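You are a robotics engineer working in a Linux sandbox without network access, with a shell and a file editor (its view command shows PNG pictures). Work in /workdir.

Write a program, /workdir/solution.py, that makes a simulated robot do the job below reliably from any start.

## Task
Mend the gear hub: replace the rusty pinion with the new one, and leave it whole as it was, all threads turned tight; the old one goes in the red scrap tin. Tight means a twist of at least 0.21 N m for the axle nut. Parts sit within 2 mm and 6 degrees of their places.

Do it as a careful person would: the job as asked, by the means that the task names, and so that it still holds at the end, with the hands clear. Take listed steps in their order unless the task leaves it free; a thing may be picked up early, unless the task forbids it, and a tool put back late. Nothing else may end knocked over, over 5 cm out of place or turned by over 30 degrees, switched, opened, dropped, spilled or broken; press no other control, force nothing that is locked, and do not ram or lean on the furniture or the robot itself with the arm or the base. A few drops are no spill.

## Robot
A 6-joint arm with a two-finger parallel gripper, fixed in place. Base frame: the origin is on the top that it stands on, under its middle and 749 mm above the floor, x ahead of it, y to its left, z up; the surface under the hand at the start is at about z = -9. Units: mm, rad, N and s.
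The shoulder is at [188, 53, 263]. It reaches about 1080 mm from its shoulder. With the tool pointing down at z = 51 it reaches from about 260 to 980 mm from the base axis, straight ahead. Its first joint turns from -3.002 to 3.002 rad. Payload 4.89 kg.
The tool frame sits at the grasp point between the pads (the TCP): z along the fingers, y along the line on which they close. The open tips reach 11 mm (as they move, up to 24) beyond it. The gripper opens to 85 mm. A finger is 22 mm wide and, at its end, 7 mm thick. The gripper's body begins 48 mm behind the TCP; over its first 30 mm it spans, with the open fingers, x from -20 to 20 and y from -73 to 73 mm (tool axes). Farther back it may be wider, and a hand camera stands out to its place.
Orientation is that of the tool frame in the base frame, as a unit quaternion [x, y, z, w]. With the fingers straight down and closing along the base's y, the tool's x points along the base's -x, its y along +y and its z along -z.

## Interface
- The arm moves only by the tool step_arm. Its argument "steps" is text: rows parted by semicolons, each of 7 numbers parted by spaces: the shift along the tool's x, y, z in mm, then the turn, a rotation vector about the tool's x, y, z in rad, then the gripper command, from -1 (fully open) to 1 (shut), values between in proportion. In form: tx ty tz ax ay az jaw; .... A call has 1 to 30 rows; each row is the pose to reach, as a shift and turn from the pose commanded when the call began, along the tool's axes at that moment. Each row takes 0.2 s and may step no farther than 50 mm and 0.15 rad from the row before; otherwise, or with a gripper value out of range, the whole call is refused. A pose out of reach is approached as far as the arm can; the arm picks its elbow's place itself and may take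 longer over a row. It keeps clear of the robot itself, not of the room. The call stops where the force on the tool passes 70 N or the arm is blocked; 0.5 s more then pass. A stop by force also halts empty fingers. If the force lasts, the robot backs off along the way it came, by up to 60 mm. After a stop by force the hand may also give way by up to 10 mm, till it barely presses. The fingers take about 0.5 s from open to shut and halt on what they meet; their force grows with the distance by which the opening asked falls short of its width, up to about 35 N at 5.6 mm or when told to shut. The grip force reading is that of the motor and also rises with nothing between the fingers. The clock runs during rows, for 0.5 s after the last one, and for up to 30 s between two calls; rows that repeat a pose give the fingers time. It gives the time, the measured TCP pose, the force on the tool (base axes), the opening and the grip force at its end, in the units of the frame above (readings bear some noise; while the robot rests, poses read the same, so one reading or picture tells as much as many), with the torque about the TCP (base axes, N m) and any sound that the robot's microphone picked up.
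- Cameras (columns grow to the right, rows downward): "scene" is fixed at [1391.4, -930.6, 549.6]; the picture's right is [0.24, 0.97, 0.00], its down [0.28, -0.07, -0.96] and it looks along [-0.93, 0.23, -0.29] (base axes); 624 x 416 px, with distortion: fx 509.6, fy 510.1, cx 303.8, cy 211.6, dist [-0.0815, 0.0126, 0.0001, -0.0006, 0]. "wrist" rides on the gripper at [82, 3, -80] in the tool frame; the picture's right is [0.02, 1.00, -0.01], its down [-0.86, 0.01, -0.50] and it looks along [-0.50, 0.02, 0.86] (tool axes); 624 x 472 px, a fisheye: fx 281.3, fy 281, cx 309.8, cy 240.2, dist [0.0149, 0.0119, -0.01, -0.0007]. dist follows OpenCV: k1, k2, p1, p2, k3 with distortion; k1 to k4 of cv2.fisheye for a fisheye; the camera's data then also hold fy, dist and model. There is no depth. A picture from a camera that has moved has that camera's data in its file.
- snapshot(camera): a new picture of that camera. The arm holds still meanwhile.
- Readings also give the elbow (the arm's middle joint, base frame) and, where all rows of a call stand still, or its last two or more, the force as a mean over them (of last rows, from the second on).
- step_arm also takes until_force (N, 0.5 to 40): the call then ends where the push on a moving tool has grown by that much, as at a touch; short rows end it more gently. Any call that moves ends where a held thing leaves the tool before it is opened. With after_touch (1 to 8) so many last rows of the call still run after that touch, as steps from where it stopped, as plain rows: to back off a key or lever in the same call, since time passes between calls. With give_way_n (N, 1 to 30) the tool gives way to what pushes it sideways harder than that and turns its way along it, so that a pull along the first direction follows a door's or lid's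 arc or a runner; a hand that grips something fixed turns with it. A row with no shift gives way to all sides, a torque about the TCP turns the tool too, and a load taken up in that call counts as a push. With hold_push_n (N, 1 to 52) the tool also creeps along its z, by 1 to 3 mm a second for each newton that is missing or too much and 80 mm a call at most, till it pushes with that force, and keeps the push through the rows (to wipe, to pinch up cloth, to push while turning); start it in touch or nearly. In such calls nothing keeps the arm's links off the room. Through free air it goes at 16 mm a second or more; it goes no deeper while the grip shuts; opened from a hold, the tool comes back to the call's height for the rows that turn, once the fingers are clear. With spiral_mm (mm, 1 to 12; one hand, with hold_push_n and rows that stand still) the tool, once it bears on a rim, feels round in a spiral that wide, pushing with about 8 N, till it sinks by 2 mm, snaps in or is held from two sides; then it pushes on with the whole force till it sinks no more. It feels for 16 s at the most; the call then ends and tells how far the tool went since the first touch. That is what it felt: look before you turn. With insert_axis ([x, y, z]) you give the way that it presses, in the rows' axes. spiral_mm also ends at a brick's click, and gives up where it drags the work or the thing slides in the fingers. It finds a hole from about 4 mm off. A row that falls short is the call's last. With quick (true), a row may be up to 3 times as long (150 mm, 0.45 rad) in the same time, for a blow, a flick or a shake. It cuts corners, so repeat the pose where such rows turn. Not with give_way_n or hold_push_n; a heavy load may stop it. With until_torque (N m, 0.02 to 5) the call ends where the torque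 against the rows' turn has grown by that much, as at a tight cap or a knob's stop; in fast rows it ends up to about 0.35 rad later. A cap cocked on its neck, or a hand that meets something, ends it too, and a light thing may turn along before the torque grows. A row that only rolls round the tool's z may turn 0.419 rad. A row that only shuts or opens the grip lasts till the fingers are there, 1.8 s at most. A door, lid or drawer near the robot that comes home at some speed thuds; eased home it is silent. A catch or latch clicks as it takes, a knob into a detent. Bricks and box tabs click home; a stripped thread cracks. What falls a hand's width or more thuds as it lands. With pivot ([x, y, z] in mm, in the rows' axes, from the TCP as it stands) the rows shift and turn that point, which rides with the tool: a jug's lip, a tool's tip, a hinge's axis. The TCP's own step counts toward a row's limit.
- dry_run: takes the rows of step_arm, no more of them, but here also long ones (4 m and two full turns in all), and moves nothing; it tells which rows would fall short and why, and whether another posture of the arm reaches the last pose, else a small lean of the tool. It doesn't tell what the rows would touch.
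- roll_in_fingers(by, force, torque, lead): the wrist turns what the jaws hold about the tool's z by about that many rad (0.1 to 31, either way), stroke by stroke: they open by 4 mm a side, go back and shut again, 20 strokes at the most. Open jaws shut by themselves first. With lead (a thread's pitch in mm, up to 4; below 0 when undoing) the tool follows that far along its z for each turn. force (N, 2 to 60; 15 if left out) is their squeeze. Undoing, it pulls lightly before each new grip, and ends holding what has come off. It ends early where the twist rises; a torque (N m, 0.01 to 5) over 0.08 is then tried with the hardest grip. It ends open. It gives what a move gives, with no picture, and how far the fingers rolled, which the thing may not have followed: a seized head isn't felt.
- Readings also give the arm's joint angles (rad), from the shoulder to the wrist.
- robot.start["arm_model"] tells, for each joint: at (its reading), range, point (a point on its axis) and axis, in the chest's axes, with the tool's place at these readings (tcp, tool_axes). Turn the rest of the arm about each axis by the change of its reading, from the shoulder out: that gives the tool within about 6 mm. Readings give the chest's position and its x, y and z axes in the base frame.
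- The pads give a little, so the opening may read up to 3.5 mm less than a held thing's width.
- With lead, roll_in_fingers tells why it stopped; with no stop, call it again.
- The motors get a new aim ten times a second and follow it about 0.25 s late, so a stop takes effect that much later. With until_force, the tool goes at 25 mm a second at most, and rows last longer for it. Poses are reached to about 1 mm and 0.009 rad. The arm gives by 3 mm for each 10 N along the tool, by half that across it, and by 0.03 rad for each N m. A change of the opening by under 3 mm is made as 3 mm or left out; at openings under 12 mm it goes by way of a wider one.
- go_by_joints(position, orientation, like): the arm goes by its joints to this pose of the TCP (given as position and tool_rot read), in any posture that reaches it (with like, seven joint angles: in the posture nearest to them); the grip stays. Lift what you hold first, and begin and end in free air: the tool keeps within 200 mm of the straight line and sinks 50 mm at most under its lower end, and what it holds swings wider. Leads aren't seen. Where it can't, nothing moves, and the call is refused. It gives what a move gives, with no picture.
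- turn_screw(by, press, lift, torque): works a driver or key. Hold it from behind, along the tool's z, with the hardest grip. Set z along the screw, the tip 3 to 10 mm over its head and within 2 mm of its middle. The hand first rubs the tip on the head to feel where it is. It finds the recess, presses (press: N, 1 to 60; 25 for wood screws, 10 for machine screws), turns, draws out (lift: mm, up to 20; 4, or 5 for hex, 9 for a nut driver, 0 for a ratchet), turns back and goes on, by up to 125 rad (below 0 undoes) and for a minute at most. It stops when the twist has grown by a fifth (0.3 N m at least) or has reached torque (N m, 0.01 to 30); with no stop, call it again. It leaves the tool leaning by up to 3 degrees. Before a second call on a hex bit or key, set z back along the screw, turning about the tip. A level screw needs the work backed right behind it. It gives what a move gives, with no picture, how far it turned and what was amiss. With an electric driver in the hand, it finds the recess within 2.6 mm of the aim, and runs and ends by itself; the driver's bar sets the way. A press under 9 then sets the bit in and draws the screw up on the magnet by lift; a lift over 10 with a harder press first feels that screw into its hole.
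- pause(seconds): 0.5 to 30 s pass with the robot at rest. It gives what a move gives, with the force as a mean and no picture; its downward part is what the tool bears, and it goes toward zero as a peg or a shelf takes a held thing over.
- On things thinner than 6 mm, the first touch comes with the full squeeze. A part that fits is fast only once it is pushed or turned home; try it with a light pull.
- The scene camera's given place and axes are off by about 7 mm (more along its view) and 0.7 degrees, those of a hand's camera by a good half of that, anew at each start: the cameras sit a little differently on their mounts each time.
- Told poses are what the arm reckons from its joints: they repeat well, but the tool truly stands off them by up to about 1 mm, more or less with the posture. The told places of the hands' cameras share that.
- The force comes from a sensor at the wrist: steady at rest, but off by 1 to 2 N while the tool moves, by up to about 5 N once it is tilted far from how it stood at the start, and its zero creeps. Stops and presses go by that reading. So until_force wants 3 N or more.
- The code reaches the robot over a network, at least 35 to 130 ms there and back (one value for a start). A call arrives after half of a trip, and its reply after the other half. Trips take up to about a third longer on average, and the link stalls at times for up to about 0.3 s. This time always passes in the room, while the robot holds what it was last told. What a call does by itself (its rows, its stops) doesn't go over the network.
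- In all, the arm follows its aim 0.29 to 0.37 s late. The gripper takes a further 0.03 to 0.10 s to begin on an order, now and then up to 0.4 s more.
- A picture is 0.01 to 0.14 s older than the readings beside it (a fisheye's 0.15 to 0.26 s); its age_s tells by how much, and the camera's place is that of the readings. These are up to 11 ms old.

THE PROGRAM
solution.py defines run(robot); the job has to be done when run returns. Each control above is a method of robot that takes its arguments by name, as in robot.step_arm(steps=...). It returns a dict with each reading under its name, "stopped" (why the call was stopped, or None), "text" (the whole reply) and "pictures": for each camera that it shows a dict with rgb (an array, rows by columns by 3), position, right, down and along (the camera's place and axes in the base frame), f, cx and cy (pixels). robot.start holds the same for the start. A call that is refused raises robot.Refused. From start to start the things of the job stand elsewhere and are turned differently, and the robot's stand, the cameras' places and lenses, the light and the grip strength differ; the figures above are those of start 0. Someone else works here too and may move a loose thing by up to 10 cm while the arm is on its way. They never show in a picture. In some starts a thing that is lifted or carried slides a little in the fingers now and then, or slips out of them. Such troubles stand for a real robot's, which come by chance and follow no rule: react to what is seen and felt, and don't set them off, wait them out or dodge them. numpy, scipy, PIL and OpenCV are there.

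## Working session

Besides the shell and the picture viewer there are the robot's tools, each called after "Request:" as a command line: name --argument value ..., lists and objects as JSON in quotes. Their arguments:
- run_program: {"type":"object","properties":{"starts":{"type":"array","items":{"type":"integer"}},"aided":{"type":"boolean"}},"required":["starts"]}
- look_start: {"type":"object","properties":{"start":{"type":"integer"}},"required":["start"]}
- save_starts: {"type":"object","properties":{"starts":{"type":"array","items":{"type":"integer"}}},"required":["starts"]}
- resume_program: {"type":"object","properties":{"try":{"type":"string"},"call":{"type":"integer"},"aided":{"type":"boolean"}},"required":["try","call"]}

Start 0 reads:
clock: 0.0
position: [368.3, -396.6, 338.0]
tool_rot: [0.0, 1.0, 0.0, 0.0]
wrist_force: [-0.2, 0.0, 0.1]
torque: [0.0, -0.02, 0.0]
width: 85.1
gripper_force: 0.2
joint angles: [-1.18, 0.017, 0.0, 1.833, 1.85, 1.571, -1.18]
elbow: [69.0, -4.0, 688.0]
chest position: [-0.0, -0.1, 263.0]
chest axes: [[1.0, 0.0, 0.0], [0.0, 1.0, 0.0], [0.0, 0.0, 1.0]]
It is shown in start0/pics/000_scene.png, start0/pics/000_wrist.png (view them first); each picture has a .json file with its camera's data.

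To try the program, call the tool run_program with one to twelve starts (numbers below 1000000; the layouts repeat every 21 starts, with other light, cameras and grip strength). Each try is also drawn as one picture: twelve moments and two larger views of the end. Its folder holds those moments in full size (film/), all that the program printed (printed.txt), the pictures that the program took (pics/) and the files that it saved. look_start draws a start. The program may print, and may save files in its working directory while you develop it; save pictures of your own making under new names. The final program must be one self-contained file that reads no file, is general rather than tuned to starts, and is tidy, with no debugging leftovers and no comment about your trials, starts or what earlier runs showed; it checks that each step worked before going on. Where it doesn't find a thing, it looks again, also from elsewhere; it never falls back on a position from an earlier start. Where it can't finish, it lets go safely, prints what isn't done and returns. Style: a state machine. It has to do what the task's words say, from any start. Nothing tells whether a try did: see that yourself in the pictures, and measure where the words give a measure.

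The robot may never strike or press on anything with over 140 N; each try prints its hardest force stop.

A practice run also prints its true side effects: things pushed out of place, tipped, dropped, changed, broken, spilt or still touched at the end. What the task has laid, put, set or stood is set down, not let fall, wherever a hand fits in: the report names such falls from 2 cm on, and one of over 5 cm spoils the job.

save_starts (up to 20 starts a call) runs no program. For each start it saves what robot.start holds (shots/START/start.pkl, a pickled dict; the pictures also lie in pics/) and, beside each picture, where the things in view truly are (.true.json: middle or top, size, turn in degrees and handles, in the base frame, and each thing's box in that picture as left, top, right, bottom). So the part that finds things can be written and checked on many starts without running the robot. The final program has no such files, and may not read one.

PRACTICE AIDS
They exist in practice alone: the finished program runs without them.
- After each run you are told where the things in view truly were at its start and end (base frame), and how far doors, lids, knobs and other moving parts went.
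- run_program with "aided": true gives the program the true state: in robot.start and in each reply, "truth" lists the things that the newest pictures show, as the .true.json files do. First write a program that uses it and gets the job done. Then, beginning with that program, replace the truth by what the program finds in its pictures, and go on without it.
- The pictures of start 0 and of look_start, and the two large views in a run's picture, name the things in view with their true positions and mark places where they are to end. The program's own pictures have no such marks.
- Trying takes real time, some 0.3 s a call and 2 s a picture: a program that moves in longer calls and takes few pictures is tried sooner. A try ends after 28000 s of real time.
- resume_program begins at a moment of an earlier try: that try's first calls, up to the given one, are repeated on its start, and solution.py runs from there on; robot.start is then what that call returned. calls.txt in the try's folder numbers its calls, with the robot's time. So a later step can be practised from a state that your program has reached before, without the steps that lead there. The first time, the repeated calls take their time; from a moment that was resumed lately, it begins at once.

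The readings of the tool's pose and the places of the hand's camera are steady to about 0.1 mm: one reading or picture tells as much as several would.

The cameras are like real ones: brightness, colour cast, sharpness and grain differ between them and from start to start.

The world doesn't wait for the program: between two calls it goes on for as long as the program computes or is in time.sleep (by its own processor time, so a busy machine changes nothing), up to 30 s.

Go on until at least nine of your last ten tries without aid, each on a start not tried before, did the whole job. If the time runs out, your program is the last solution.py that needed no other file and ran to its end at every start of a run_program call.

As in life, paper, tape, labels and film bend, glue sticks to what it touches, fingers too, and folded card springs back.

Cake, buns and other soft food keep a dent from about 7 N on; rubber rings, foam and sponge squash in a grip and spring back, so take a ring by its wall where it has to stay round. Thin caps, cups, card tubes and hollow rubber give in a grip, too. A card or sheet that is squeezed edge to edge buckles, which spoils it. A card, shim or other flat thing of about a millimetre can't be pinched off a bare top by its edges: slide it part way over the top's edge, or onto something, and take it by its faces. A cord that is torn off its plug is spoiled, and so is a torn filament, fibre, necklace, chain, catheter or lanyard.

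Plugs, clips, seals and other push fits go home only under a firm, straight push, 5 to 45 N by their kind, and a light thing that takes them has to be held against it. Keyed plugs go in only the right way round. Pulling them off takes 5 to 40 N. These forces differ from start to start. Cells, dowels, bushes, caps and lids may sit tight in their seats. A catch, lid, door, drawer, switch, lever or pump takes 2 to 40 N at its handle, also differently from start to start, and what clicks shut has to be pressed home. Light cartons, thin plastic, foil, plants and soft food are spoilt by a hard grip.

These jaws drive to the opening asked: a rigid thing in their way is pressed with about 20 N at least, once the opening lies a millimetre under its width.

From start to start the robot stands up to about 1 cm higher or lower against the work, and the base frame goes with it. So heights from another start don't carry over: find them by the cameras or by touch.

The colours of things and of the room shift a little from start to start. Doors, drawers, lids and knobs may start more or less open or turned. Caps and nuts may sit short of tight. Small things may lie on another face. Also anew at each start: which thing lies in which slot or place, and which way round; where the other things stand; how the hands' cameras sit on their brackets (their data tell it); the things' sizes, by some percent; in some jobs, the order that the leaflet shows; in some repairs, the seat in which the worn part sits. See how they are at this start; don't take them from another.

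```bash
cd /workdir && ls -laR . | head -50 && cat start0/pics/*.json; nproc; python3 -c "import cv2, scipy, numpy; print(cv2.__version__, scipy.__version__, numpy.__version__)"
```

```text
.:
total 16
drwxr-xr-x  4 agent agent 4096 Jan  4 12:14 .
drwxr-xr-x 22 root  root  4096 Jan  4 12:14 ..
drwxr-xr-x  2 agent agent 4096 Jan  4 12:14 pics
drwxr-xr-x  3 agent agent 4096 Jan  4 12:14 start0

./pics:
total 8
drwxr-xr-x 2 agent agent 4096 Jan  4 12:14 .
drwxr-xr-x 4 agent agent 4096 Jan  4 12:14 ..

./start0:
total 12
drwxr-xr-x 3 agent agent 4096 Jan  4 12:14 .
drwxr-xr-x 4 agent agent 4096 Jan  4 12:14 ..
drwxr-xr-x 2 agent agent 4096 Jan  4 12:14 pics

./start0/pics:
total 828
drwxr-xr-x 2 agent agent   4096 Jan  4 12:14 .
drwxr-xr-x 3 agent agent   4096 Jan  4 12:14 ..
-rw-r--r-- 1 agent agent    273 Jan  1  1970 000_scene.json
-rw-r--r-- 1 agent agent 395271 Jan  1  1970 000_scene.png
-rw-r--r-- 1 agent agent    271 Jan  1  1970 000_wrist.json
-rw-r--r-- 1 agent agent 431669 Jan  1  1970 000_wrist.png
{"position": [1391.4, -930.6, 549.6], "right": [0.24, 0.9708, 0.0], "down": [0.2846, -0.0703, -0.9561], "along": [-0.9281, 0.2294, -0.2931], "f": 509.6, "cx": 303.8, "cy": 211.6, "fy": 510.1, "dist": [-0.0815, 0.0126, 0.0001, -0.0006, 0], "model": "radial", "age_s": 0.074}{"position": [287.4, -392.8, 418.3], "right": [-0.0204, 0.9998, 0.0071], "down": [0.8653, 0.0142, 0.5011], "along": [0.5008, 0.0164, -0.8654], "f": 281.3, "cx": 309.8, "cy": 240.2, "fy": 281.0, "dist": [0.0149, 0.0119, -0.01, -0.0007], "model": "fisheye", "age_s": 0.168}2
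4.12.0 1.16.1 2.3.5
```

View /workdir/start0/pics/000_scene.png

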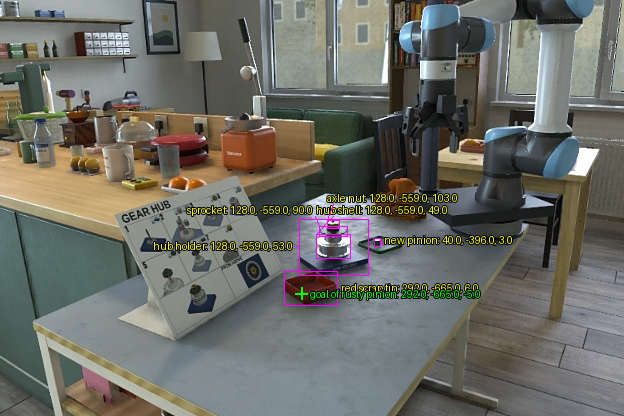

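View /workdir/start0/pics/000_wrist.png

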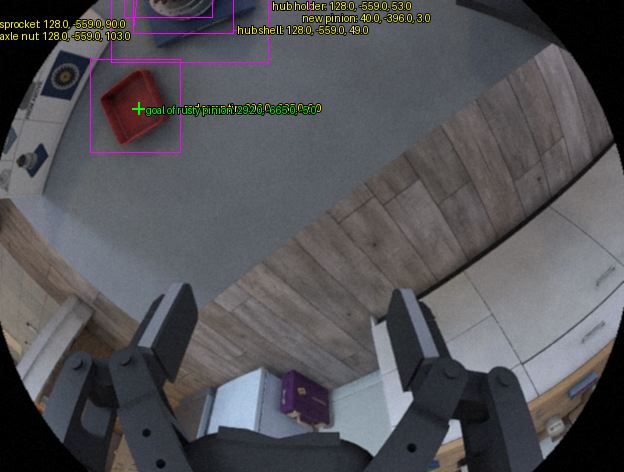

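Request:
save_starts --starts '[0,1,2,3,4,5,6,7,8,9,10,11,12,13,14,15,16,17,18,19]'

```text
shots/0: start.pkl, pics/000_scene.true.json, pics/000_wrist.true.json
shots/1: start.pkl, pics/000_scene.true.json, pics/000_wrist.true.json
shots/2: start.pkl, pics/000_scene.true.json, pics/000_wrist.true.json
shots/3: start.pkl, pics/000_scene.true.json, pics/000_wrist.true.json
shots/4: start.pkl, pics/000_scene.true.json, pics/000_wrist.true.json
shots/5: start.pkl, pics/000_scene.true.json, pics/000_wrist.true.json
shots/6: start.pkl, pics/000_scene.true.json, pics/000_wrist.true.json
shots/7: start.pkl, pics/000_scene.true.json, pics/000_wrist.true.json
shots/8: start.pkl, pics/000_scene.true.json, pics/000_wrist.true.json
shots/9: start.pkl, pics/000_scene.true.json, pics/000_wrist.true.json
shots/10: start.pkl, pics/000_scene.true.json, pics/000_wrist.true.json
shots/11: start.pkl, pics/000_scene.true.json, pics/000_wrist.true.json
shots/12: start.pkl, pics/000_scene.true.json, pics/000_wrist.true.json
shots/13: start.pkl, pics/000_scene.true.json, pics/000_wrist.true.json
shots/14: start.pkl, pics/000_scene.true.json, pics/000_wrist.true.json
shots/15: start.pkl, pics/000_scene.true.json, pics/000_wrist.true.json
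shots/16: start.pkl, pics/000_scene.true.json, pics/000_wrist.true.json
shots/17: start.pkl, pics/000_scene.true.json, pics/000_wrist.true.json
shots/18: start.pkl, pics/000_scene.true.json, pics/000_wrist.true.json
shots/19: start.pkl, pics/000_scene.true.json, pics/000_wrist.true.json
```

```bash
cd /workdir && ls -R shots | head -30; ls pics | head; cat shots/0/*.true.json pics/*0*.true.json | head -150
```

```text
shots:
0
1
10
11
12
13
14
15
16
17
18
19
2
3
4
5
6
7
8
9

shots/0:
pics
start.pkl

shots/0/pics:
000_scene.json
000_scene.png
000_scene.true.jsoncat: 'shots/0/*.true.json': No such file or directory
cat: 'pics/*0*.true.json': No such file or directory
```

```bash
cd /workdir && cat shots/0/pics/000_scene.true.json; echo; cat shots/0/pics/000_wrist.true.json; echo; python3 -c "
import pickle
d=pickle.load(open('shots/0/start.pkl','rb'))
for k,v in d.items():
    if k=='pictures':
        for c,p in v.items(): print(c,{a:(b if a!='rgb' else b.shape) for a,b in p.items()})
    else: print(k,repr(v))
"
```

```text
{"time_s": 0.0, "things": [{"name": "hub holder", "centre": [128.0, -559.0, 53.0], "size": [155.0, 116.0, 125.0], "yaw": 106.0, "tilt": 0, "foot_top_z": [-9.0, 116.0], "box": [299, 219, 368, 275]}, {"name": "new pinion", "centre": [40.0, -396.0, 3.0], "size": [20.0, 19.0, 16.0], "yaw": -83.0, "tilt": 0, "foot_top_z": [-5.0, 11.0], "box": [374, 238, 380, 246]}, {"name": "hub shell", "centre": [128.0, -559.0, 49.0], "size": [93.0, 93.0, 54.0], "yaw": 106.0, "tilt": 0, "foot_top_z": [22.0, 76.0], "box": [316, 234, 350, 258]}, {"name": "sprocket", "centre": [128.0, -559.0, 90.0], "size": [73.0, 73.0, 11.0], "yaw": 106.0, "tilt": 0, "foot_top_z": [84.0, 96.0], "box": [319, 226, 347, 236]}, {"name": "axle nut", "centre": [128.0, -559.0, 103.0], "size":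 [31.0, 29.0, 13.0], "yaw": -88.0, "tilt": 0, "foot_top_z": [97.0, 110.0], "box": [327, 220, 339, 228]}, {"name": "hub scrap", "top": [292.0, -665.0, -5.0], "size": [89.0, 89.0], "yaw": 111.0}, {"name": "red scrap tin", "centre": [292.0, -665.0, 6.0], "size": [95.0, 95.0, 30.0], "yaw": 111.0, "tilt": 0, "foot_top_z": [-9.0, 21.0], "box": [284, 271, 337, 305]}]}
{"time_s": 0.0, "things": [{"name": "hub holder", "centre": [128.0, -559.0, 53.0], "size": [155.0, 116.0, 125.0], "yaw": 106.0, "tilt": 0, "foot_top_z": [-9.0, 116.0], "box": [111, -61, 268, 62]}, {"name": "new pinion", "centre": [40.0, -396.0, 3.0], "size": [20.0, 19.0, 16.0], "yaw": -83.0, "tilt": 0, "foot_top_z": [-5.0, 11.0], "box": [302, -73, 318, -58]}, {"name": "hub shell", "centre": [128.0, -559.0, 49.0], "size": [93.0, 93.0, 54.0], "yaw": 106.0, "tilt": 0, "foot_top_z": [22.0, 76.0], "box": [133, -56, 233, 33]}, {"name": "sprocket", "centre": [128.0, -559.0, 90.0], "size": [73.0, 73.0, 11.0], "yaw": 106.0, "tilt": 0, "foot_top_z": [84.0, 96.0], "box": [124, -59, 212, 17]}, {"name": "axle nut", "centre": [128.0, -559.0, 103.0], "size": [31.0, 29.0, 13.0], "yaw": -88.0, "tilt": 0, "foot_top_z": [97.0, 110.0], "box": [137, -48, 186, -7]}, {"name": "hub scrap", "top": [292.0, -665.0, -5.0], "size": [89.0, 89.0], "yaw": 111.0}, {"name": "red scrap tin", "centre": [292.0, -665.0, 6.0], "size": [95.0, 95.0, 30.0], "yaw": 111.0, "tilt": 0, "foot_top_z": [-9.0, 21.0], "box": [90, 59, 180, 152]}]}
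stopped None
text 'clock: 0.0\nposition: [368.3, -396.6, 338.0]\ntool_rot: [0.0, 1.0, 0.0, 0.0]\nwrist_force: [-0.2, 0.0, 0.1]\ntorque: [0.0, -0.02, 0.0]\nwidth: 85.1\ngripper_force: 0.2\njoint angles: [-1.18, 0.017, 0.0, 1.833, 1.85, 1.571, -1.18]\nelbow: [69.0, -4.0, 688.0]\nchest position: [-0.0, -0.1, 263.0]\nchest axes: [[1.0, 0.0, 0.0], [0.0, 1.0, 0.0], [0.0, 0.0, 1.0]]'
clock 0.0
position [368.3, -396.6, 338.0]
tool_rot [0.0, 1.0, 0.0, 0.0]
wrist_force [-0.2, 0.0, 0.1]
torque [0.0, -0.02, 0.0]
width 85.1
gripper_force 0.2
joint angles [-1.18, 0.017, 0.0, 1.833, 1.85, 1.571, -1.18]
elbow [69.0, -4.0, 688.0]
chest position [-0.0, -0.1, 263.0]
chest axes [[1.0, 0.0, 0.0], [0.0, 1.0, 0.0], [0.0, 0.0, 1.0]]
scene {'position': array([1391.4, -930.6,  549.6]), 'right': array([0.24  , 0.9708, 0.    ]), 'down': array([ 0.2846, -0.0703, -0.9561]), 'along': array([-0.9281,  0.2294, -0.2931]), 'f': 509.6, 'cx': 303.8, 'cy': 211.6, 'fy': 510.1, 'dist': array([-0.0815,  0.0126,  0.0001, -0.0006,  0.    ]), 'model': 'radial', 'age_s': 0.074, 'rgb': (416, 624, 3)}
wrist {'position': array([ 287.4, -392.8,  418.3]), 'right': array([-0.0204,  0.9998,  0.0071]), 'down': array([0.8653, 0.0142, 0.5011]), 'along': array([ 0.5008,  0.0164, -0.8654]), 'f': 281.3, 'cx': 309.8, 'cy': 240.2, 'fy': 281.0, 'dist': array([ 0.0149,  0.0119, -0.01  , -0.0007]), 'model': 'fisheye', 'age_s': 0.168, 'rgb': (472, 624, 3)}
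arm_model {'at': [-1.18002, 0.01763, 0.0, 1.83225, 1.84935, 1.5708, -1.17967], 'range': [[-2.96706, 2.96706], [-1.65806, 1.95477], [0.0, 0.0], [0.03491, 2.86234], [-1.15192, 4.76475], [-2.96706, 2.96706], [-3.05433, 3.05433]], 'point': [[60.0, 0.0, 0.0], [187.6, 52.6, 0.0], [187.6, 52.6, 0.0], [69.3, -4.3, 425.0], [212.9, -352.7, 317.0], [330.3, -304.3, 317.0], [368.4, -396.7, 216.9]], 'axis': [[0.0, 0.0, 1.0], [0.9246, 0.3809, 0.0], [0.0, 0.0, 0.0], [0.9246, 0.3809, 0.0], [-0.9246, -0.3809, 0.0], [-0.3809, 0.9246, 0.0005], [-0.0002, 0.0004, -1.0]], 'slides': [False, False, False, False, False, False, False], 'tcp': [368.3, -396.7, 74.9], 'tool_axes': [[-1.0, 0.0004, 0.0002], [0.0004, 1.0, 0.0004], [-0.0002, 0.0004, -1.0]]}
```

```bash
cd /workdir && python3 -c "
import pickle,json
for s in range(20):
    d=pickle.load(open(f'shots/{s}/start.pkl','rb'))
    t=json.load(open(f'shots/{s}/pics/000_scene.true.json'))
    print(s,d['position'],d['tool_rot'],d['joint angles'],d['pictures']['scene']['position'], d['pictures']['scene']['f'],d['pictures']['scene']['rgb'].shape,d['pictures']['wrist']['f'],d['pictures']['wrist']['rgb'].shape,d['pictures']['wrist']['model'], d['pictures']['wrist']['position']-d['position'])
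    for th in t['things']:
        print('    ',th['name'],th.get('centre',th.get('top')),th['size'],th['yaw'],th.get('tilt'),th.get('foot_top_z'))
"
python3 -c "
from PIL import Image
W,H=624,416
for part in range(2):
    im=Image.new('RGB',(W*3,H*4))
    for i in range(10):
        s=part*10+i
        im.paste(Image.open(f'/workdir/shots/{s}/pics/000_scene.png'),((i%3)*W,(i//3)*H))
    im.save(f'/tmp/m{part}.png')
"
```

```text
0 [368.3, -396.6, 338.0] [0.0, 1.0, 0.0, 0.0] [-1.18, 0.017, 0.0, 1.833, 1.85, 1.571, -1.18] [1391.4 -930.6  549.6] 509.6 (416, 624, 3) 281.3 (472, 624, 3) fisheye [-80.9   3.8  80.3]
     hub holder [128.0, -559.0, 53.0] [155.0, 116.0, 125.0] 106.0 0 [-9.0, 116.0]
     new pinion [40.0, -396.0, 3.0] [20.0, 19.0, 16.0] -83.0 0 [-5.0, 11.0]
     hub shell [128.0, -559.0, 49.0] [93.0, 93.0, 54.0] 106.0 0 [22.0, 76.0]
     sprocket [128.0, -559.0, 90.0] [73.0, 73.0, 11.0] 106.0 0 [84.0, 96.0]
     axle nut [128.0, -559.0, 103.0] [31.0, 29.0, 13.0] -88.0 0 [97.0, 110.0]
     hub scrap [292.0, -665.0, -5.0] [89.0, 89.0] 111.0 None None
     red scrap tin [292.0, -665.0, 6.0] [95.0, 95.0, 30.0] 111.0 0 [-9.0, 21.0]
1 [305.9, -308.4, 363.1] [-0.001, 1.0, -0.001, 0.0] [-1.244, -0.276, 0.0, 2.018, 1.744, 1.573, -1.244] [1027.3  575.8  962.1] 509.6 (416, 624, 3) 306.3 (472, 624, 3) fisheye [-77.8   6.9  84.5]
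     hub holder [322.0, -155.0, 57.0] [150.0, 113.0, 121.0] -138.0 0 [-3.0, 118.0]
     new pinion [84.0, -243.0, 9.0] [20.0, 19.0, 16.0] -60.0 0 [1.0, 17.0]
     hub shell [322.0, -155.0, 53.0] [90.0, 90.0, 53.0] -138.0 0 [27.0, 79.0]
     sprocket [322.0, -155.0, 93.0] [70.0, 70.0, 11.0] -138.0 0 [87.0, 98.0]
     axle nut [322.0, -155.0, 105.0] [30.0, 29.0, 12.0] 20.0 0 [99.0, 111.0]
     hub scrap [541.0, -159.0, 1.0] [88.0, 88.0] -174.0 None None
     green spares dish [96.0, -242.0, 3.0] [96.0, 96.0, 12.0] 166.0 0 [-3.0, 9.0]
     orange half [416.0, -701.0, 179.0] [69.0, 69.0, 36.0] -122.0 0 [161.0, 197.0]
2 [475.4, -422.6, 403.1] [0.0, 1.0, 0.0, 0.0] [-1.023, 0.206, 0.0, 1.454, 1.658, 1.571, -1.023] [1214.6  604.8  371.6] 511.5 (416, 624, 3) 292.7 (472, 624, 3) fisheye [-79.3   6.3  82.1]
     hub holder [430.0, -61.0, 59.0] [160.0, 120.0, 129.0] -108.0 0 [-6.0, 123.0]
     new pinion [246.0, -110.0, 6.0] [21.0, 20.0, 17.0] -29.0 0 [-2.0, 15.0]
     hub shell [430.0, -61.0, 54.0] [96.0, 96.0, 56.0] -108.0 0 [26.0, 82.0]
     sprocket carrier [430.0, -61.0, 88.0] [47.0, 47.0, 28.0] -108.0 0 [74.0, 102.0]
     sprocket [430.0, -61.0, 96.0] [75.0, 75.0, 12.0] -108.0 0 [90.0, 102.0]
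     axle nut [430.0, -61.0, 110.0] [32.0, 30.0, 13.0] -12.0 0 [103.0, 116.0]
     hub scrap [592.0, 89.0, -2.0] [88.0, 88.0] -152.0 None NoneTraceback (most recent call last):
  File "<string>", line 8, in <module>
    print('    ',th['name'],th.get('centre',th.get('top')),th['size'],th['yaw'],th.get('tilt'),th.get('foot_top_z'))
                                                           ~~^^^^^^^^
KeyError: 'size'
```

View /tmp/m0.png

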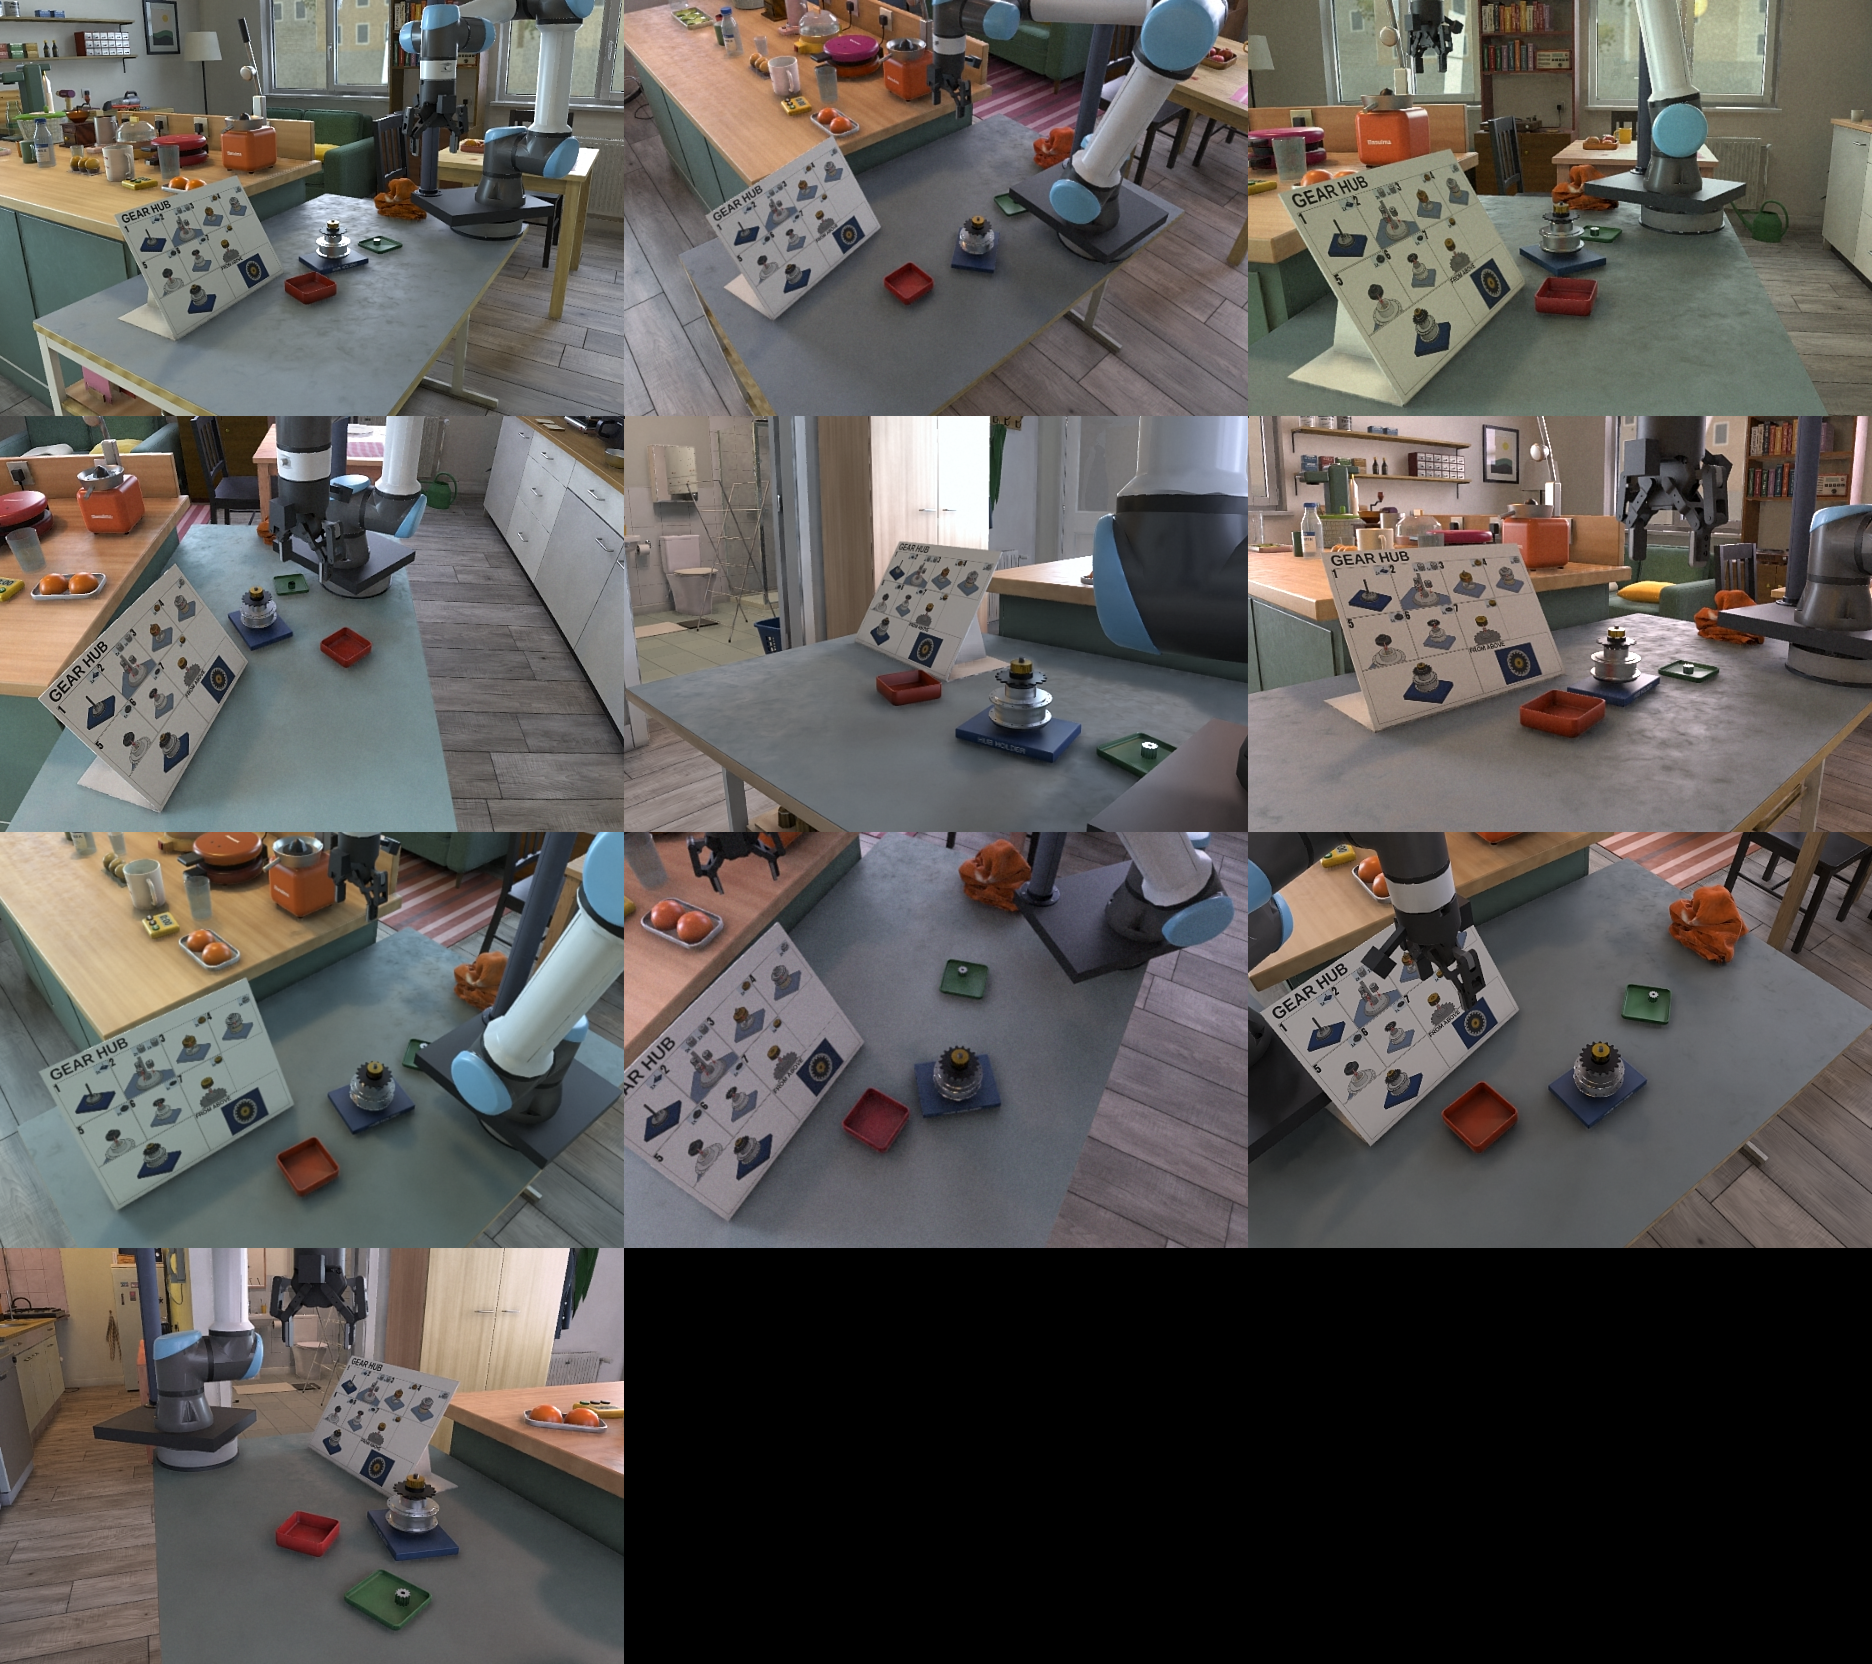

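```bash
cd /workdir && python3 -c "
import pickle,json
for s in range(20):
    d=pickle.load(open(f'shots/{s}/start.pkl','rb'))
    t=json.load(open(f'shots/{s}/pics/000_scene.true.json'))
    t2=json.load(open(f'shots/{s}/pics/000_wrist.true.json'))
    print(s,d['position'],d['joint angles'],d['pictures']['scene']['position'], d['pictures']['scene']['f'],d['pictures']['wrist']['f'],d['pictures']['wrist']['position']-d['position'])
    seen=set()
    for th in t['things']+t2['things']:
        if th['name'] in seen: continue
        seen.add(th['name'])
        if th['name'] in('hub shell','sprocket','hub scrap'): continue
        if 'size' not in th: print('    ',th); continue
        print('    ',th['name'],th.get('centre',th.get('top')),th['size'],th['yaw'],th.get('tilt'),th.get('foot_top_z'))
"
```

```text
0 [368.3, -396.6, 338.0] [-1.18, 0.017, 0.0, 1.833, 1.85, 1.571, -1.18] [1391.4 -930.6  549.6] 509.6 281.3 [-80.9   3.8  80.3]
     hub holder [128.0, -559.0, 53.0] [155.0, 116.0, 125.0] 106.0 0 [-9.0, 116.0]
     new pinion [40.0, -396.0, 3.0] [20.0, 19.0, 16.0] -83.0 0 [-5.0, 11.0]
     axle nut [128.0, -559.0, 103.0] [31.0, 29.0, 13.0] -88.0 0 [97.0, 110.0]
     red scrap tin [292.0, -665.0, 6.0] [95.0, 95.0, 30.0] 111.0 0 [-9.0, 21.0]
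1 [305.9, -308.4, 363.1] [-1.244, -0.276, 0.0, 2.018, 1.744, 1.573, -1.244] [1027.3  575.8  962.1] 509.6 306.3 [-77.8   6.9  84.5]
     hub holder [322.0, -155.0, 57.0] [150.0, 113.0, 121.0] -138.0 0 [-3.0, 118.0]
     new pinion [84.0, -243.0, 9.0] [20.0, 19.0, 16.0] -60.0 0 [1.0, 17.0]
     axle nut [322.0, -155.0, 105.0] [30.0, 29.0, 12.0] 20.0 0 [99.0, 111.0]
     green spares dish [96.0, -242.0, 3.0] [96.0, 96.0, 12.0] 166.0 0 [-3.0, 9.0]
     orange half [416.0, -701.0, 179.0] [69.0, 69.0, 36.0] -122.0 0 [161.0, 197.0]
2 [475.4, -422.6, 403.1] [-1.023, 0.206, 0.0, 1.454, 1.658, 1.571, -1.023] [1214.6  604.8  371.6] 511.5 292.7 [-79.3   6.3  82.1]
     hub holder [430.0, -61.0, 59.0] [160.0, 120.0, 129.0] -108.0 0 [-6.0, 123.0]
     new pinion [246.0, -110.0, 6.0] [21.0, 20.0, 17.0] -29.0 0 [-2.0, 15.0]
     sprocket carrier [430.0, -61.0, 88.0] [47.0, 47.0, 28.0] -108.0 0 [74.0, 102.0]
     axle nut [430.0, -61.0, 110.0] [32.0, 30.0, 13.0] -12.0 0 [103.0, 116.0]
     {'name': 'reamer', 'centre': [479.0, -613.0, 328.0], 'moves': 'turns', 'axis': [0.0, 0.0, 1.0], 'pivot': [479.0, -613.0, 325.0], 'now': 0.0, 'shut_open': [0.0, 360.0], 'box': [131, 88, 148, 96]}
     citrus press [484.0, -610.0, 282.0] [151.0, 223.0, 256.0] 120.0 0 [154.0, 410.0]
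     {'name': 'press arm', 'centre': [445.0, -632.0, 550.0], 'handles': [[461.0, -623.0, 641.0]], 'moves': 'turns', 'axis': [0.5, -0.86, 0.0], 'pivot': [400.0, -658.0, 415.0], 'now': 74.7, 'shut_open': [0.0, 75.0], 'box': [130, -10, 159, 68]}
     orange half [718.0, -397.0, 176.0] [73.0, 73.0, 37.0] -95.0 0 [158.0, 195.0]
     orange dish [736.0, -428.0, 162.0] [164.0, 93.0, 15.0] -60.0 0 [154.0, 169.0]
     drinking glass [752.0, -604.0, 204.0] [72.0, 70.0, 100.0] -60.0 0 [154.0, 254.0]
3 [481.9, 286.9, 364.4] [0.332, 0.021, 0.0, 1.759, 1.78, 1.571, 0.332] [902.3 733.4 719.4] 429.2 289.4 [-84.    4.5  82.6]
     hub holder [371.0, -13.0, 61.0] [159.0, 119.0, 128.0] -104.0 0 [-3.0, 125.0]
     new pinion [184.0, -93.0, 9.0] [21.0, 20.0, 17.0] 41.0 0 [1.0, 17.0]
     axle nut [371.0, -13.0, 112.0] [32.0, 30.0, 13.0] -14.0 0 [106.0, 119.0]
     leaflet [702.0, 97.0, 126.0] [408.0, 187.0, 258.0] -150.0 0 [-3.0, 254.0]
     red scrap tin [275.0, 211.0, 11.0] [96.0, 96.0, 28.0] -92.0 0 [-3.0, 25.0]
4 [469.3, 270.8, 271.2] [0.309, 0.049, 0.0, 1.983, 2.032, 1.571, 0.309] [-436.2  -46.4  333.6] 525.1 302.3 [-84.3   6.   80.8]
     hub holder [151.0, 398.0, 55.0] [152.0, 114.0, 122.0] -78.0 0 [-6.0, 117.0]
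     new pinion [216.0, 226.0, 6.0] [20.0, 19.0, 16.0] -161.0 0 [-2.0, 14.0]
     sprocket carrier [151.0, 398.0, 83.0] [45.0, 45.0, 27.0] -78.0 0 [70.0, 97.0]
     axle nut [151.0, 398.0, 104.0] [30.0, 29.0, 12.0] 140.0 0 [97.0, 110.0]
     {'name': 'reamer', 'centre': [756.0, 241.0, 329.0], 'moves': 'turns', 'axis': [0.0, 0.0, 1.0], 'pivot': [756.0, 241.0, 326.0], 'now': -0.0, 'shut_open': [0.0, 360.0], 'box': [639, 78, 657, 87]}
     citrus press [755.0, 247.0, 283.0] [151.0, 224.0, 257.0] -175.0 0 [154.0, 411.0]
     orange half [662.0, 550.0, 175.0] [77.0, 77.0, 34.0] -30.0 0 [158.0, 192.0]
     green spares dish [210.0, 229.0, 0.0] [97.0, 97.0, 12.0] -104.0 0 [-6.0, 6.0]
     orange dish [701.0, 553.0, 162.0] [173.0, 94.0, 15.0] 5.0 0 [154.0, 169.0]
     {'name': 'orange t-shirt', 'centre': [298.0, -66.0, 31.0], 'corners': [[355.0, -5.0, -4.0], [195.0, -22.0, 6.0], [245.0, -162.0, 2.0], [405.0, -115.0, 5.0]], 'top_z': 115.0, 'own_corners': [[231.0, -60.0, -4.0], [296.0, -46.0, -4.0], [322.0, -132.0, 15.0], [239.0, -13.0, -5.0]], 'lies_open': 0.15, 'neck': [396.0, -97.0, -4.0]}
5 [632.2, 77.9, 261.3] [-0.099, 0.258, 0.0, 1.763, 2.023, 1.571, -0.099] [1064.7  491.7  302.3] 525.1 274.3 [-79.    1.2  79.4]
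     hub holder [468.0, -188.0, 52.0] [149.0, 112.0, 120.0] -159.0 0 [-8.0, 112.0]
     new pinion [288.0, -173.0, 4.0] [19.0, 18.0, 16.0] 10.0 0 [-4.0, 12.0]
     sprocket carrier [468.0, -188.0, 80.0] [44.0, 44.0, 26.0] -159.0 0 [66.0, 93.0]
     axle nut [468.0, -188.0, 99.0] [30.0, 28.0, 12.0] 123.0 0 [93.0, 106.0]
     red scrap tin [631.0, -121.0, 7.0] [100.0, 100.0, 30.0] -157.0 0 [-8.0, 22.0]
6 [191.7, -394.4, 389.6] [-1.576, -0.227, 0.0, 1.913, 1.686, 1.571, -1.576] [787.5 260.8 875.1] 509.6 269.6 [-84.6   4.1  81.9]
     hub holder [262.0, -226.0, 63.0] [157.0, 118.0, 127.0] 169.0 0 [-1.0, 126.0]
     new pinion [52.0, -269.0, 11.0] [20.0, 19.0, 17.0] -99.0 0 [3.0, 20.0]
     axle nut [262.0, -226.0, 112.0] [31.0, 30.0, 13.0] 169.0 0 [106.0, 118.0]
     orange half [357.0, -708.0, 180.0] [73.0, 73.0, 34.0] -122.0 0 [163.0, 197.0]
     {'name': 'reamer', 'centre': [48.0, -793.0, 325.0], 'moves': 'turns', 'axis': [0.0, 0.0, 1.0], 'pivot': [48.0, -793.0, 322.0], 'now': -0.0, 'shut_open': [0.0, 360.0], 'box': [283, 6, 313, 24]}
     green spares dish [63.0, -252.0, 5.0] [97.0, 97.0, 12.0] -147.0 0 [-1.0, 11.0]
7 [-99.4, -769.9, 306.7] [-1.946, 0.731, 0.0, 0.918, 1.649, 1.571, -1.95] [ 644.5 -740.8  841.7] 493.3 278.9 [-75.7  -3.8  83.4]
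     hub holder [243.0, -515.0, 54.0] [148.0, 111.0, 119.0] 78.0 0 [-6.0, 113.0]
     new pinion [-11.0, -388.0, 6.0] [19.0, 18.0, 16.0] 99.0 0 [-2.0, 14.0]
     axle nut [243.0, -515.0, 100.0] [30.0, 28.0, 12.0] -142.0 0 [94.0, 106.0]
     orange half [-190.0, -899.0, 176.0] [69.0, 69.0, 36.0] -175.0 0 [158.0, 194.0]
     orange dish [-219.0, -923.0, 162.0] [165.0, 92.0, 15.0] -140.0 0 [154.0, 169.0]
     leaflet [136.0, -870.0, 125.0] [415.0, 190.0, 262.0] 128.0 0 [-6.0, 256.0]
     drinking glass [-389.0, -969.0, 207.0] [71.0, 69.0, 105.0] -140.0 0 [154.0, 259.0]
     citrus press [-443.0, -705.0, 291.0] [161.0, 238.0, 274.0] 40.0 0 [154.0, 428.0]
     {'name': 'timer start button', 'centre': [-294.0, -1073.0, 179.0], 'handles': [[-294.0, -1073.0, 181.0]], 'moves': 'slides', 'axis': [0.0, 0.0, -1.0], 'now': -0.0, 'shut_open': [0.0, 3.0], 'box': [-28, 77, -16, 86]}
     kitchen timer [-330.0, -1070.0, 164.0] [94.0, 84.0, 21.0] 30.0 0 [154.0, 175.0]
     {'name': 'ten second button', 'centre': [-319.0, -1088.0, 179.0], 'handles': [[-319.0, -1088.0, 181.0]], 'moves': 'slides', 'axis': [0.0, 0.0, -1.0], 'now': -0.0, 'shut_open': [0.0, 3.0], 'box': [-35, 72, -23, 81]}
     {'name': 'minute button', 'centre': [-344.0, -1103.0, 179.0], 'handles': [[-344.0, -1103.0, 181.0]], 'moves': 'slides', 'axis': [0.0, 0.0, -1.0], 'now': -0.0, 'shut_open': [0.0, 3.0], 'box': [-34, 66, -30, 74]}
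8 [311.5, -358.3, 290.8] [-1.271, -0.105, 0.0, 2.077, 1.972, 1.571, -1.271] [  33.4 -823.5  797.3] 509.6 297.9 [-78.5  -0.7  82.8]
     hub holder [484.0, -507.0, 53.0] [148.0, 111.0, 120.0] -8.0 0 [-7.0, 113.0]
     new pinion [736.0, -457.0, 5.0] [19.0, 18.0, 16.0] -109.0 0 [-3.0, 13.0]
     axle nut [484.0, -507.0, 99.0] [30.0, 28.0, 12.0] -8.0 0 [93.0, 105.0]
     leaflet [321.0, -184.0, 120.0] [401.0, 184.0, 253.0] 4.0 0 [-7.0, 246.0]
     red scrap tin [292.0, -395.0, 8.0] [99.0, 99.0, 29.0] -2.0 0 [-7.0, 23.0]
9 [350.5, 427.8, 359.4] [0.712, 0.04, 0.0, 1.752, 1.792, 1.571, 0.712] [1022.4  600.8  439. ] 447.8 295.6 [-76.8  -4.7  80. ]
     hub holder [258.0, 592.0, 54.0] [159.0, 119.0, 128.0] 27.0 0 [-10.0, 118.0]
     new pinion [463.0, 594.0, 2.0] [21.0, 20.0, 17.0] -82.0 0 [-6.0, 11.0]
     axle nut [258.0, 592.0, 104.0] [32.0, 30.0, 13.0] 27.0 0 [98.0, 110.0]
     red scrap tin [330.0, 410.0, 5.0] [94.0, 94.0, 30.0] -99.0 0 [-10.0, 20.0]
     green spares dish [462.0, 573.0, -4.0] [100.0, 100.0, 12.0] 62.0 0 [-10.0, 2.0]
10 [374.6, -259.2, 345.2] [-1.025, -0.229, 0.0, 2.032, 1.803, 1.571, -1.025] [989.6 301.1 819.2] 514.7 282.3 [-82.5   6.   77.5]
     hub holder [431.0, -279.0, 52.0] [150.0, 112.0, 121.0] 161.0 0 [-8.0, 113.0]
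     new pinion [225.0, -264.0, 4.0] [19.0, 19.0, 16.0] 91.0 0 [-4.0, 12.0]
     axle nut [431.0, -279.0, 99.0] [30.0, 29.0, 12.0] 161.0 0 [93.0, 105.0]
     green spares dish [236.0, -249.0, -2.0] [95.0, 95.0, 12.0] 162.0 0 [-8.0, 4.0]
     red scrap tin [470.0, -100.0, 6.0] [97.0, 97.0, 29.0] -161.0 0 [-8.0, 21.0]
11 [556.9, -73.9, 342.0] [-0.419, 0.014, 0.0, 1.826, 1.841, 1.571, -0.419] [987.6 447.9 603.3] 530.3 274.7 [-77.8   6.5  82.6]
     hub holder [349.0, -170.0, 53.0] [150.0, 113.0, 121.0] -163.0 0 [-8.0, 113.0]
     new pinion [48.0, -224.0, 4.0] [20.0, 19.0, 16.0] -4.0 0 [-4.0, 12.0]
     axle nut [349.0, -170.0, 100.0] [30.0, 29.0, 12.0] -163.0 0 [94.0, 106.0]
     red scrap tin [506.0, -91.0, 7.0] [96.0, 96.0, 29.0] -173.0 0 [-8.0, 21.0]
     leaflet [676.0, -303.0, 119.0] [402.0, 184.0, 254.0] -169.0 0 [-8.0, 246.0]
12 [617.6, 105.9, 350.6] [-0.051, 0.166, 0.0, 1.635, 1.801, 1.571, -0.049] [ 624.1  317.9 1047. ] 535.6 289.9 [-77.8  -1.   83.2]
     hub holder [434.0, 30.0, 62.0] [155.0, 117.0, 125.0] -135.0 0 [0.0, 125.0]
     new pinion [219.0, -216.0, 12.0] [20.0, 19.0, 17.0] 14.0 0 [4.0, 20.0]
     axle nut [434.0, 30.0, 113.0] [31.0, 30.0, 13.0] 26.0 0 [106.0, 119.0]
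13 [-171.7, -756.5, 314.5] [-2.037, 0.745, 0.0, 0.874, 1.621, 1.573, -2.037] [1029.1 -665.8  331.3] 519.9 284.3 [-77.4   6.5  77.3]
     hub holder [214.0, -454.0, 58.0] [153.0, 115.0, 123.0] 132.0 0 [-4.0, 119.0]
     new pinion [-5.0, -346.0, 8.0] [20.0, 19.0, 16.0] 85.0 0 [0.0, 16.0]
     sprocket carrier [214.0, -454.0, 86.0] [45.0, 45.0, 27.0] 132.0 0 [72.0, 99.0]
     axle nut [214.0, -454.0, 106.0] [31.0, 29.0, 12.0] 79.0 0 [100.0, 112.0]
     orange half [-112.0, -906.0, 179.0] [74.0, 74.0, 39.0] -169.0 0 [160.0, 199.0]
     {'name': 'reamer', 'centre': [-387.0, -738.0, 330.0], 'moves': 'turns', 'axis': [0.0, 0.0, 1.0], 'pivot': [-387.0, -738.0, 327.0], 'now': -0.0, 'shut_open': [0.0, 360.0], 'box': [192, 95, 207, 103]}
     orange dish [-139.0, -934.0, 163.0] [175.0, 96.0, 15.0] -134.0 0 [156.0, 171.0]
     citrus press [-383.0, -742.0, 284.0] [151.0, 223.0, 256.0] 46.0 0 [156.0, 412.0]
     drinking glass [-303.0, -998.0, 212.0] [70.0, 69.0, 113.0] -134.0 0 [156.0, 269.0]
     {'name': 'press arm', 'centre': [-415.0, -711.0, 552.0], 'handles': [[-402.0, -723.0, 643.0]], 'moves': 'turns', 'axis': [-0.69, -0.72, 0.0], 'pivot': [-452.0, -675.0, 417.0], 'now': 74.8, 'shut_open': [0.0, 75.0], 'box': [201, 19, 228, 76]}
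     {'name': 'timer start button', 'centre': [-201.0, -1092.0, 179.0], 'handles': [[-201.0, -1092.0, 181.0]], 'moves': 'slides', 'axis': [0.0, 0.0, -1.0], 'now': -0.0, 'shut_open': [0.0, 3.0]}
     kitchen timer [-234.0, -1092.0, 166.0] [87.0, 78.0, 19.0] 36.0 0 [156.0, 175.0]
14 [218.9, 411.6, 274.5] [0.894, -0.077, 0.0, 2.098, 2.019, 1.571, 0.894] [1080.5  496.5  996.4] 509.6 307.0 [-85.    5.6  82.5]
     hub holder [305.0, 492.0, 58.0] [150.0, 113.0, 121.0] 46.0 0 [-2.0, 119.0]
     new pinion [427.0, 634.0, 9.0] [20.0, 19.0, 16.0] 130.0 0 [2.0, 17.0]
     axle nut [305.0, 492.0, 105.0] [30.0, 29.0, 12.0] 46.0 0 [99.0, 111.0]
     red scrap tin [125.0, 369.0, 12.0] [96.0, 96.0, 29.0] 23.0 0 [-2.0, 26.0]
     leaflet [-140.0, 420.0, 127.0] [410.0, 188.0, 259.0] 55.0 0 [-2.0, 256.0]
     green spares dish [431.0, 656.0, 3.0] [97.0, 97.0, 12.0] 43.0 0 [-2.0, 9.0]
15 [293.1, -342.7, 339.4] [-1.304, -0.208, 0.0, 2.03, 1.822, 1.571, -1.302] [ 535.9   52.6 1009.9] 514.7 272.1 [-81.6   2.1  81.7]
     hub holder [261.0, -362.0, 61.0] [154.0, 116.0, 125.0] 174.0 0 [-1.0, 123.0]
     new pinion [89.0, -260.0, 11.0] [20.0, 19.0, 16.0] 75.0 0 [3.0, 19.0]
     axle nut [261.0, -362.0, 110.0] [31.0, 29.0, 13.0] -59.0 0 [104.0, 116.0]
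     red scrap tin [500.0, -285.0, 13.0] [99.0, 99.0, 29.0] 170.0 0 [-1.0, 28.0]
     green spares dish [101.0, -255.0, 5.0] [96.0, 96.0, 12.0] -168.0 0 [-1.0, 11.0]
     leaflet [589.0, -495.0, 123.0] [393.0, 180.0, 248.0] 172.0 0 [-1.0, 247.0]
     orange half [277.0, -751.0, 180.0] [76.0, 76.0, 34.0] -115.0 0 [163.0, 196.0]
16 [427.8, -157.0, 311.7] [-0.745, -0.225, 0.0, 2.117, 1.892, 1.571, -0.745] [ 919.3 -996.9  653.5] 514.7 294.7 [-74.6  -2.9  79.9]
     hub holder [255.0, -504.0, 57.0] [149.0, 112.0, 120.0] 138.0 0 [-3.0, 117.0]
     new pinion [38.0, -416.0, 8.0] [19.0, 18.0, 16.0] 40.0 0 [1.0, 16.0]
     axle nut [255.0, -504.0, 104.0] [30.0, 28.0, 12.0] 138.0 0 [97.0, 110.0]
17 [520.7, 163.4, 346.6] [0.063, -0.023, 0.0, 1.85, 1.829, 1.571, 0.063] [  55.4 1256.3  599.6] 491.8 293.8 [-82.    5.   77.4]
     hub holder [220.0, 402.0, 53.0] [152.0, 114.0, 122.0] -118.0 0 [-8.0, 114.0]
     new pinion [254.0, 170.0, 4.0] [20.0, 19.0, 16.0] 54.0 0 [-4.0, 12.0]
     axle nut [220.0, 402.0, 101.0] [30.0, 29.0, 12.0] -118.0 0 [94.0, 107.0]
     {'name': 'reamer', 'centre': [790.0, 63.0, 315.0], 'moves': 'turns', 'axis': [0.0, 0.0, 1.0], 'pivot': [790.0, 63.0, 312.0], 'now': -0.0, 'shut_open': [0.0, 360.0], 'box': [179, 48, 208, 61]}
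     citrus press [791.0, 69.0, 272.0] [141.0, 209.0, 240.0] 170.0 0 [152.0, 392.0]
     {'name': 'press arm', 'centre': [784.0, 27.0, 523.0], 'handles': [[787.0, 44.0, 608.0]], 'moves': 'turns', 'axis': [0.98, -0.18, 0.0], 'pivot': [775.0, -20.0, 396.0], 'now': 74.8, 'shut_open': [0.0, 75.0], 'box': [185, -14, 214, 26]}
     orange half [782.0, 382.0, 174.0] [70.0, 70.0, 38.0] -46.0 0 [155.0, 193.0]
     orange dish [818.0, 376.0, 159.0] [162.0, 92.0, 15.0] -10.0 0 [152.0, 167.0]
     green spares dish [250.0, 195.0, -2.0] [94.0, 94.0, 12.0] -94.0 0 [-8.0, 3.0]
18 [387.6, 291.9, 331.5] [0.417, -0.138, 0.0, 1.993, 1.855, 1.569, 0.415] [-411.6  201.2  814.4] 514.7 289.2 [-75.   -2.5  81.7]
     hub holder [144.0, 466.0, 57.0] [164.0, 123.0, 132.0] -93.0 0 [-9.0, 123.0]
     new pinion [202.0, 225.0, 4.0] [21.0, 20.0, 17.0] -163.0 0 [-5.0, 12.0]
     axle nut [144.0, 466.0, 109.0] [33.0, 31.0, 13.0] -93.0 0 [102.0, 115.0]
     {'name': 'reamer', 'centre': [755.0, 229.0, 326.0], 'moves': 'turns', 'axis': [0.0, 0.0, 1.0], 'pivot': [755.0, 229.0, 322.0], 'now': -0.0, 'shut_open': [0.0, 360.0], 'box': [548, 33, 588, 52]}
     citrus press [755.0, 235.0, 280.0] [151.0, 224.0, 257.0] -178.0 0 [151.0, 408.0]
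     green spares dish [200.0, 238.0, -3.0] [100.0, 100.0, 12.0] -92.0 0 [-9.0, 2.0]
     orange half [674.0, 542.0, 173.0] [79.0, 79.0, 36.0] -33.0 0 [155.0, 191.0]
     orange dish [713.0, 543.0, 158.0] [175.0, 96.0, 15.0] 2.0 0 [151.0, 166.0]
19 [333.9, -381.6, 349.2] [-1.237, -0.07, 0.0, 1.887, 1.817, 1.571, -1.237] [1028.8  250.4  822.9] 492.9 310.9 [-78.8  -3.7  81.1]
     hub holder [341.0, -58.0, 61.0] [164.0, 123.0, 132.0] -153.0 0 [-5.0, 127.0]
     new pinion [150.0, -230.0, 7.0] [21.0, 20.0, 17.0] 174.0 0 [-1.0, 16.0]
     axle nut [341.0, -58.0, 112.0] [33.0, 31.0, 13.0] -153.0 0 [106.0, 119.0]
     orange half [504.0, -623.0, 175.0] [76.0, 76.0, 33.0] -112.0 0 [159.0, 192.0]
     orange dish [512.0, -660.0, 162.0] [174.0, 95.0, 15.0] -77.0 0 [155.0, 170.0]
     {'name': 'reamer', 'centre': [214.0, -759.0, 318.0], 'moves': 'turns', 'axis': [0.0, 0.0, 1.0], 'pivot': [214.0, -759.0, 315.0], 'now': -0.0, 'shut_open': [0.0, 360.0], 'box': [146, 3, 178, 21]}
     green spares dish [170.0, -219.0, 0.0] [94.0, 94.0, 11.0] 172.0 0 [-5.0, 6.0]
     citrus press [220.0, -758.0, 275.0] [141.0, 209.0, 240.0] 103.0 0 [155.0, 395.0]
```

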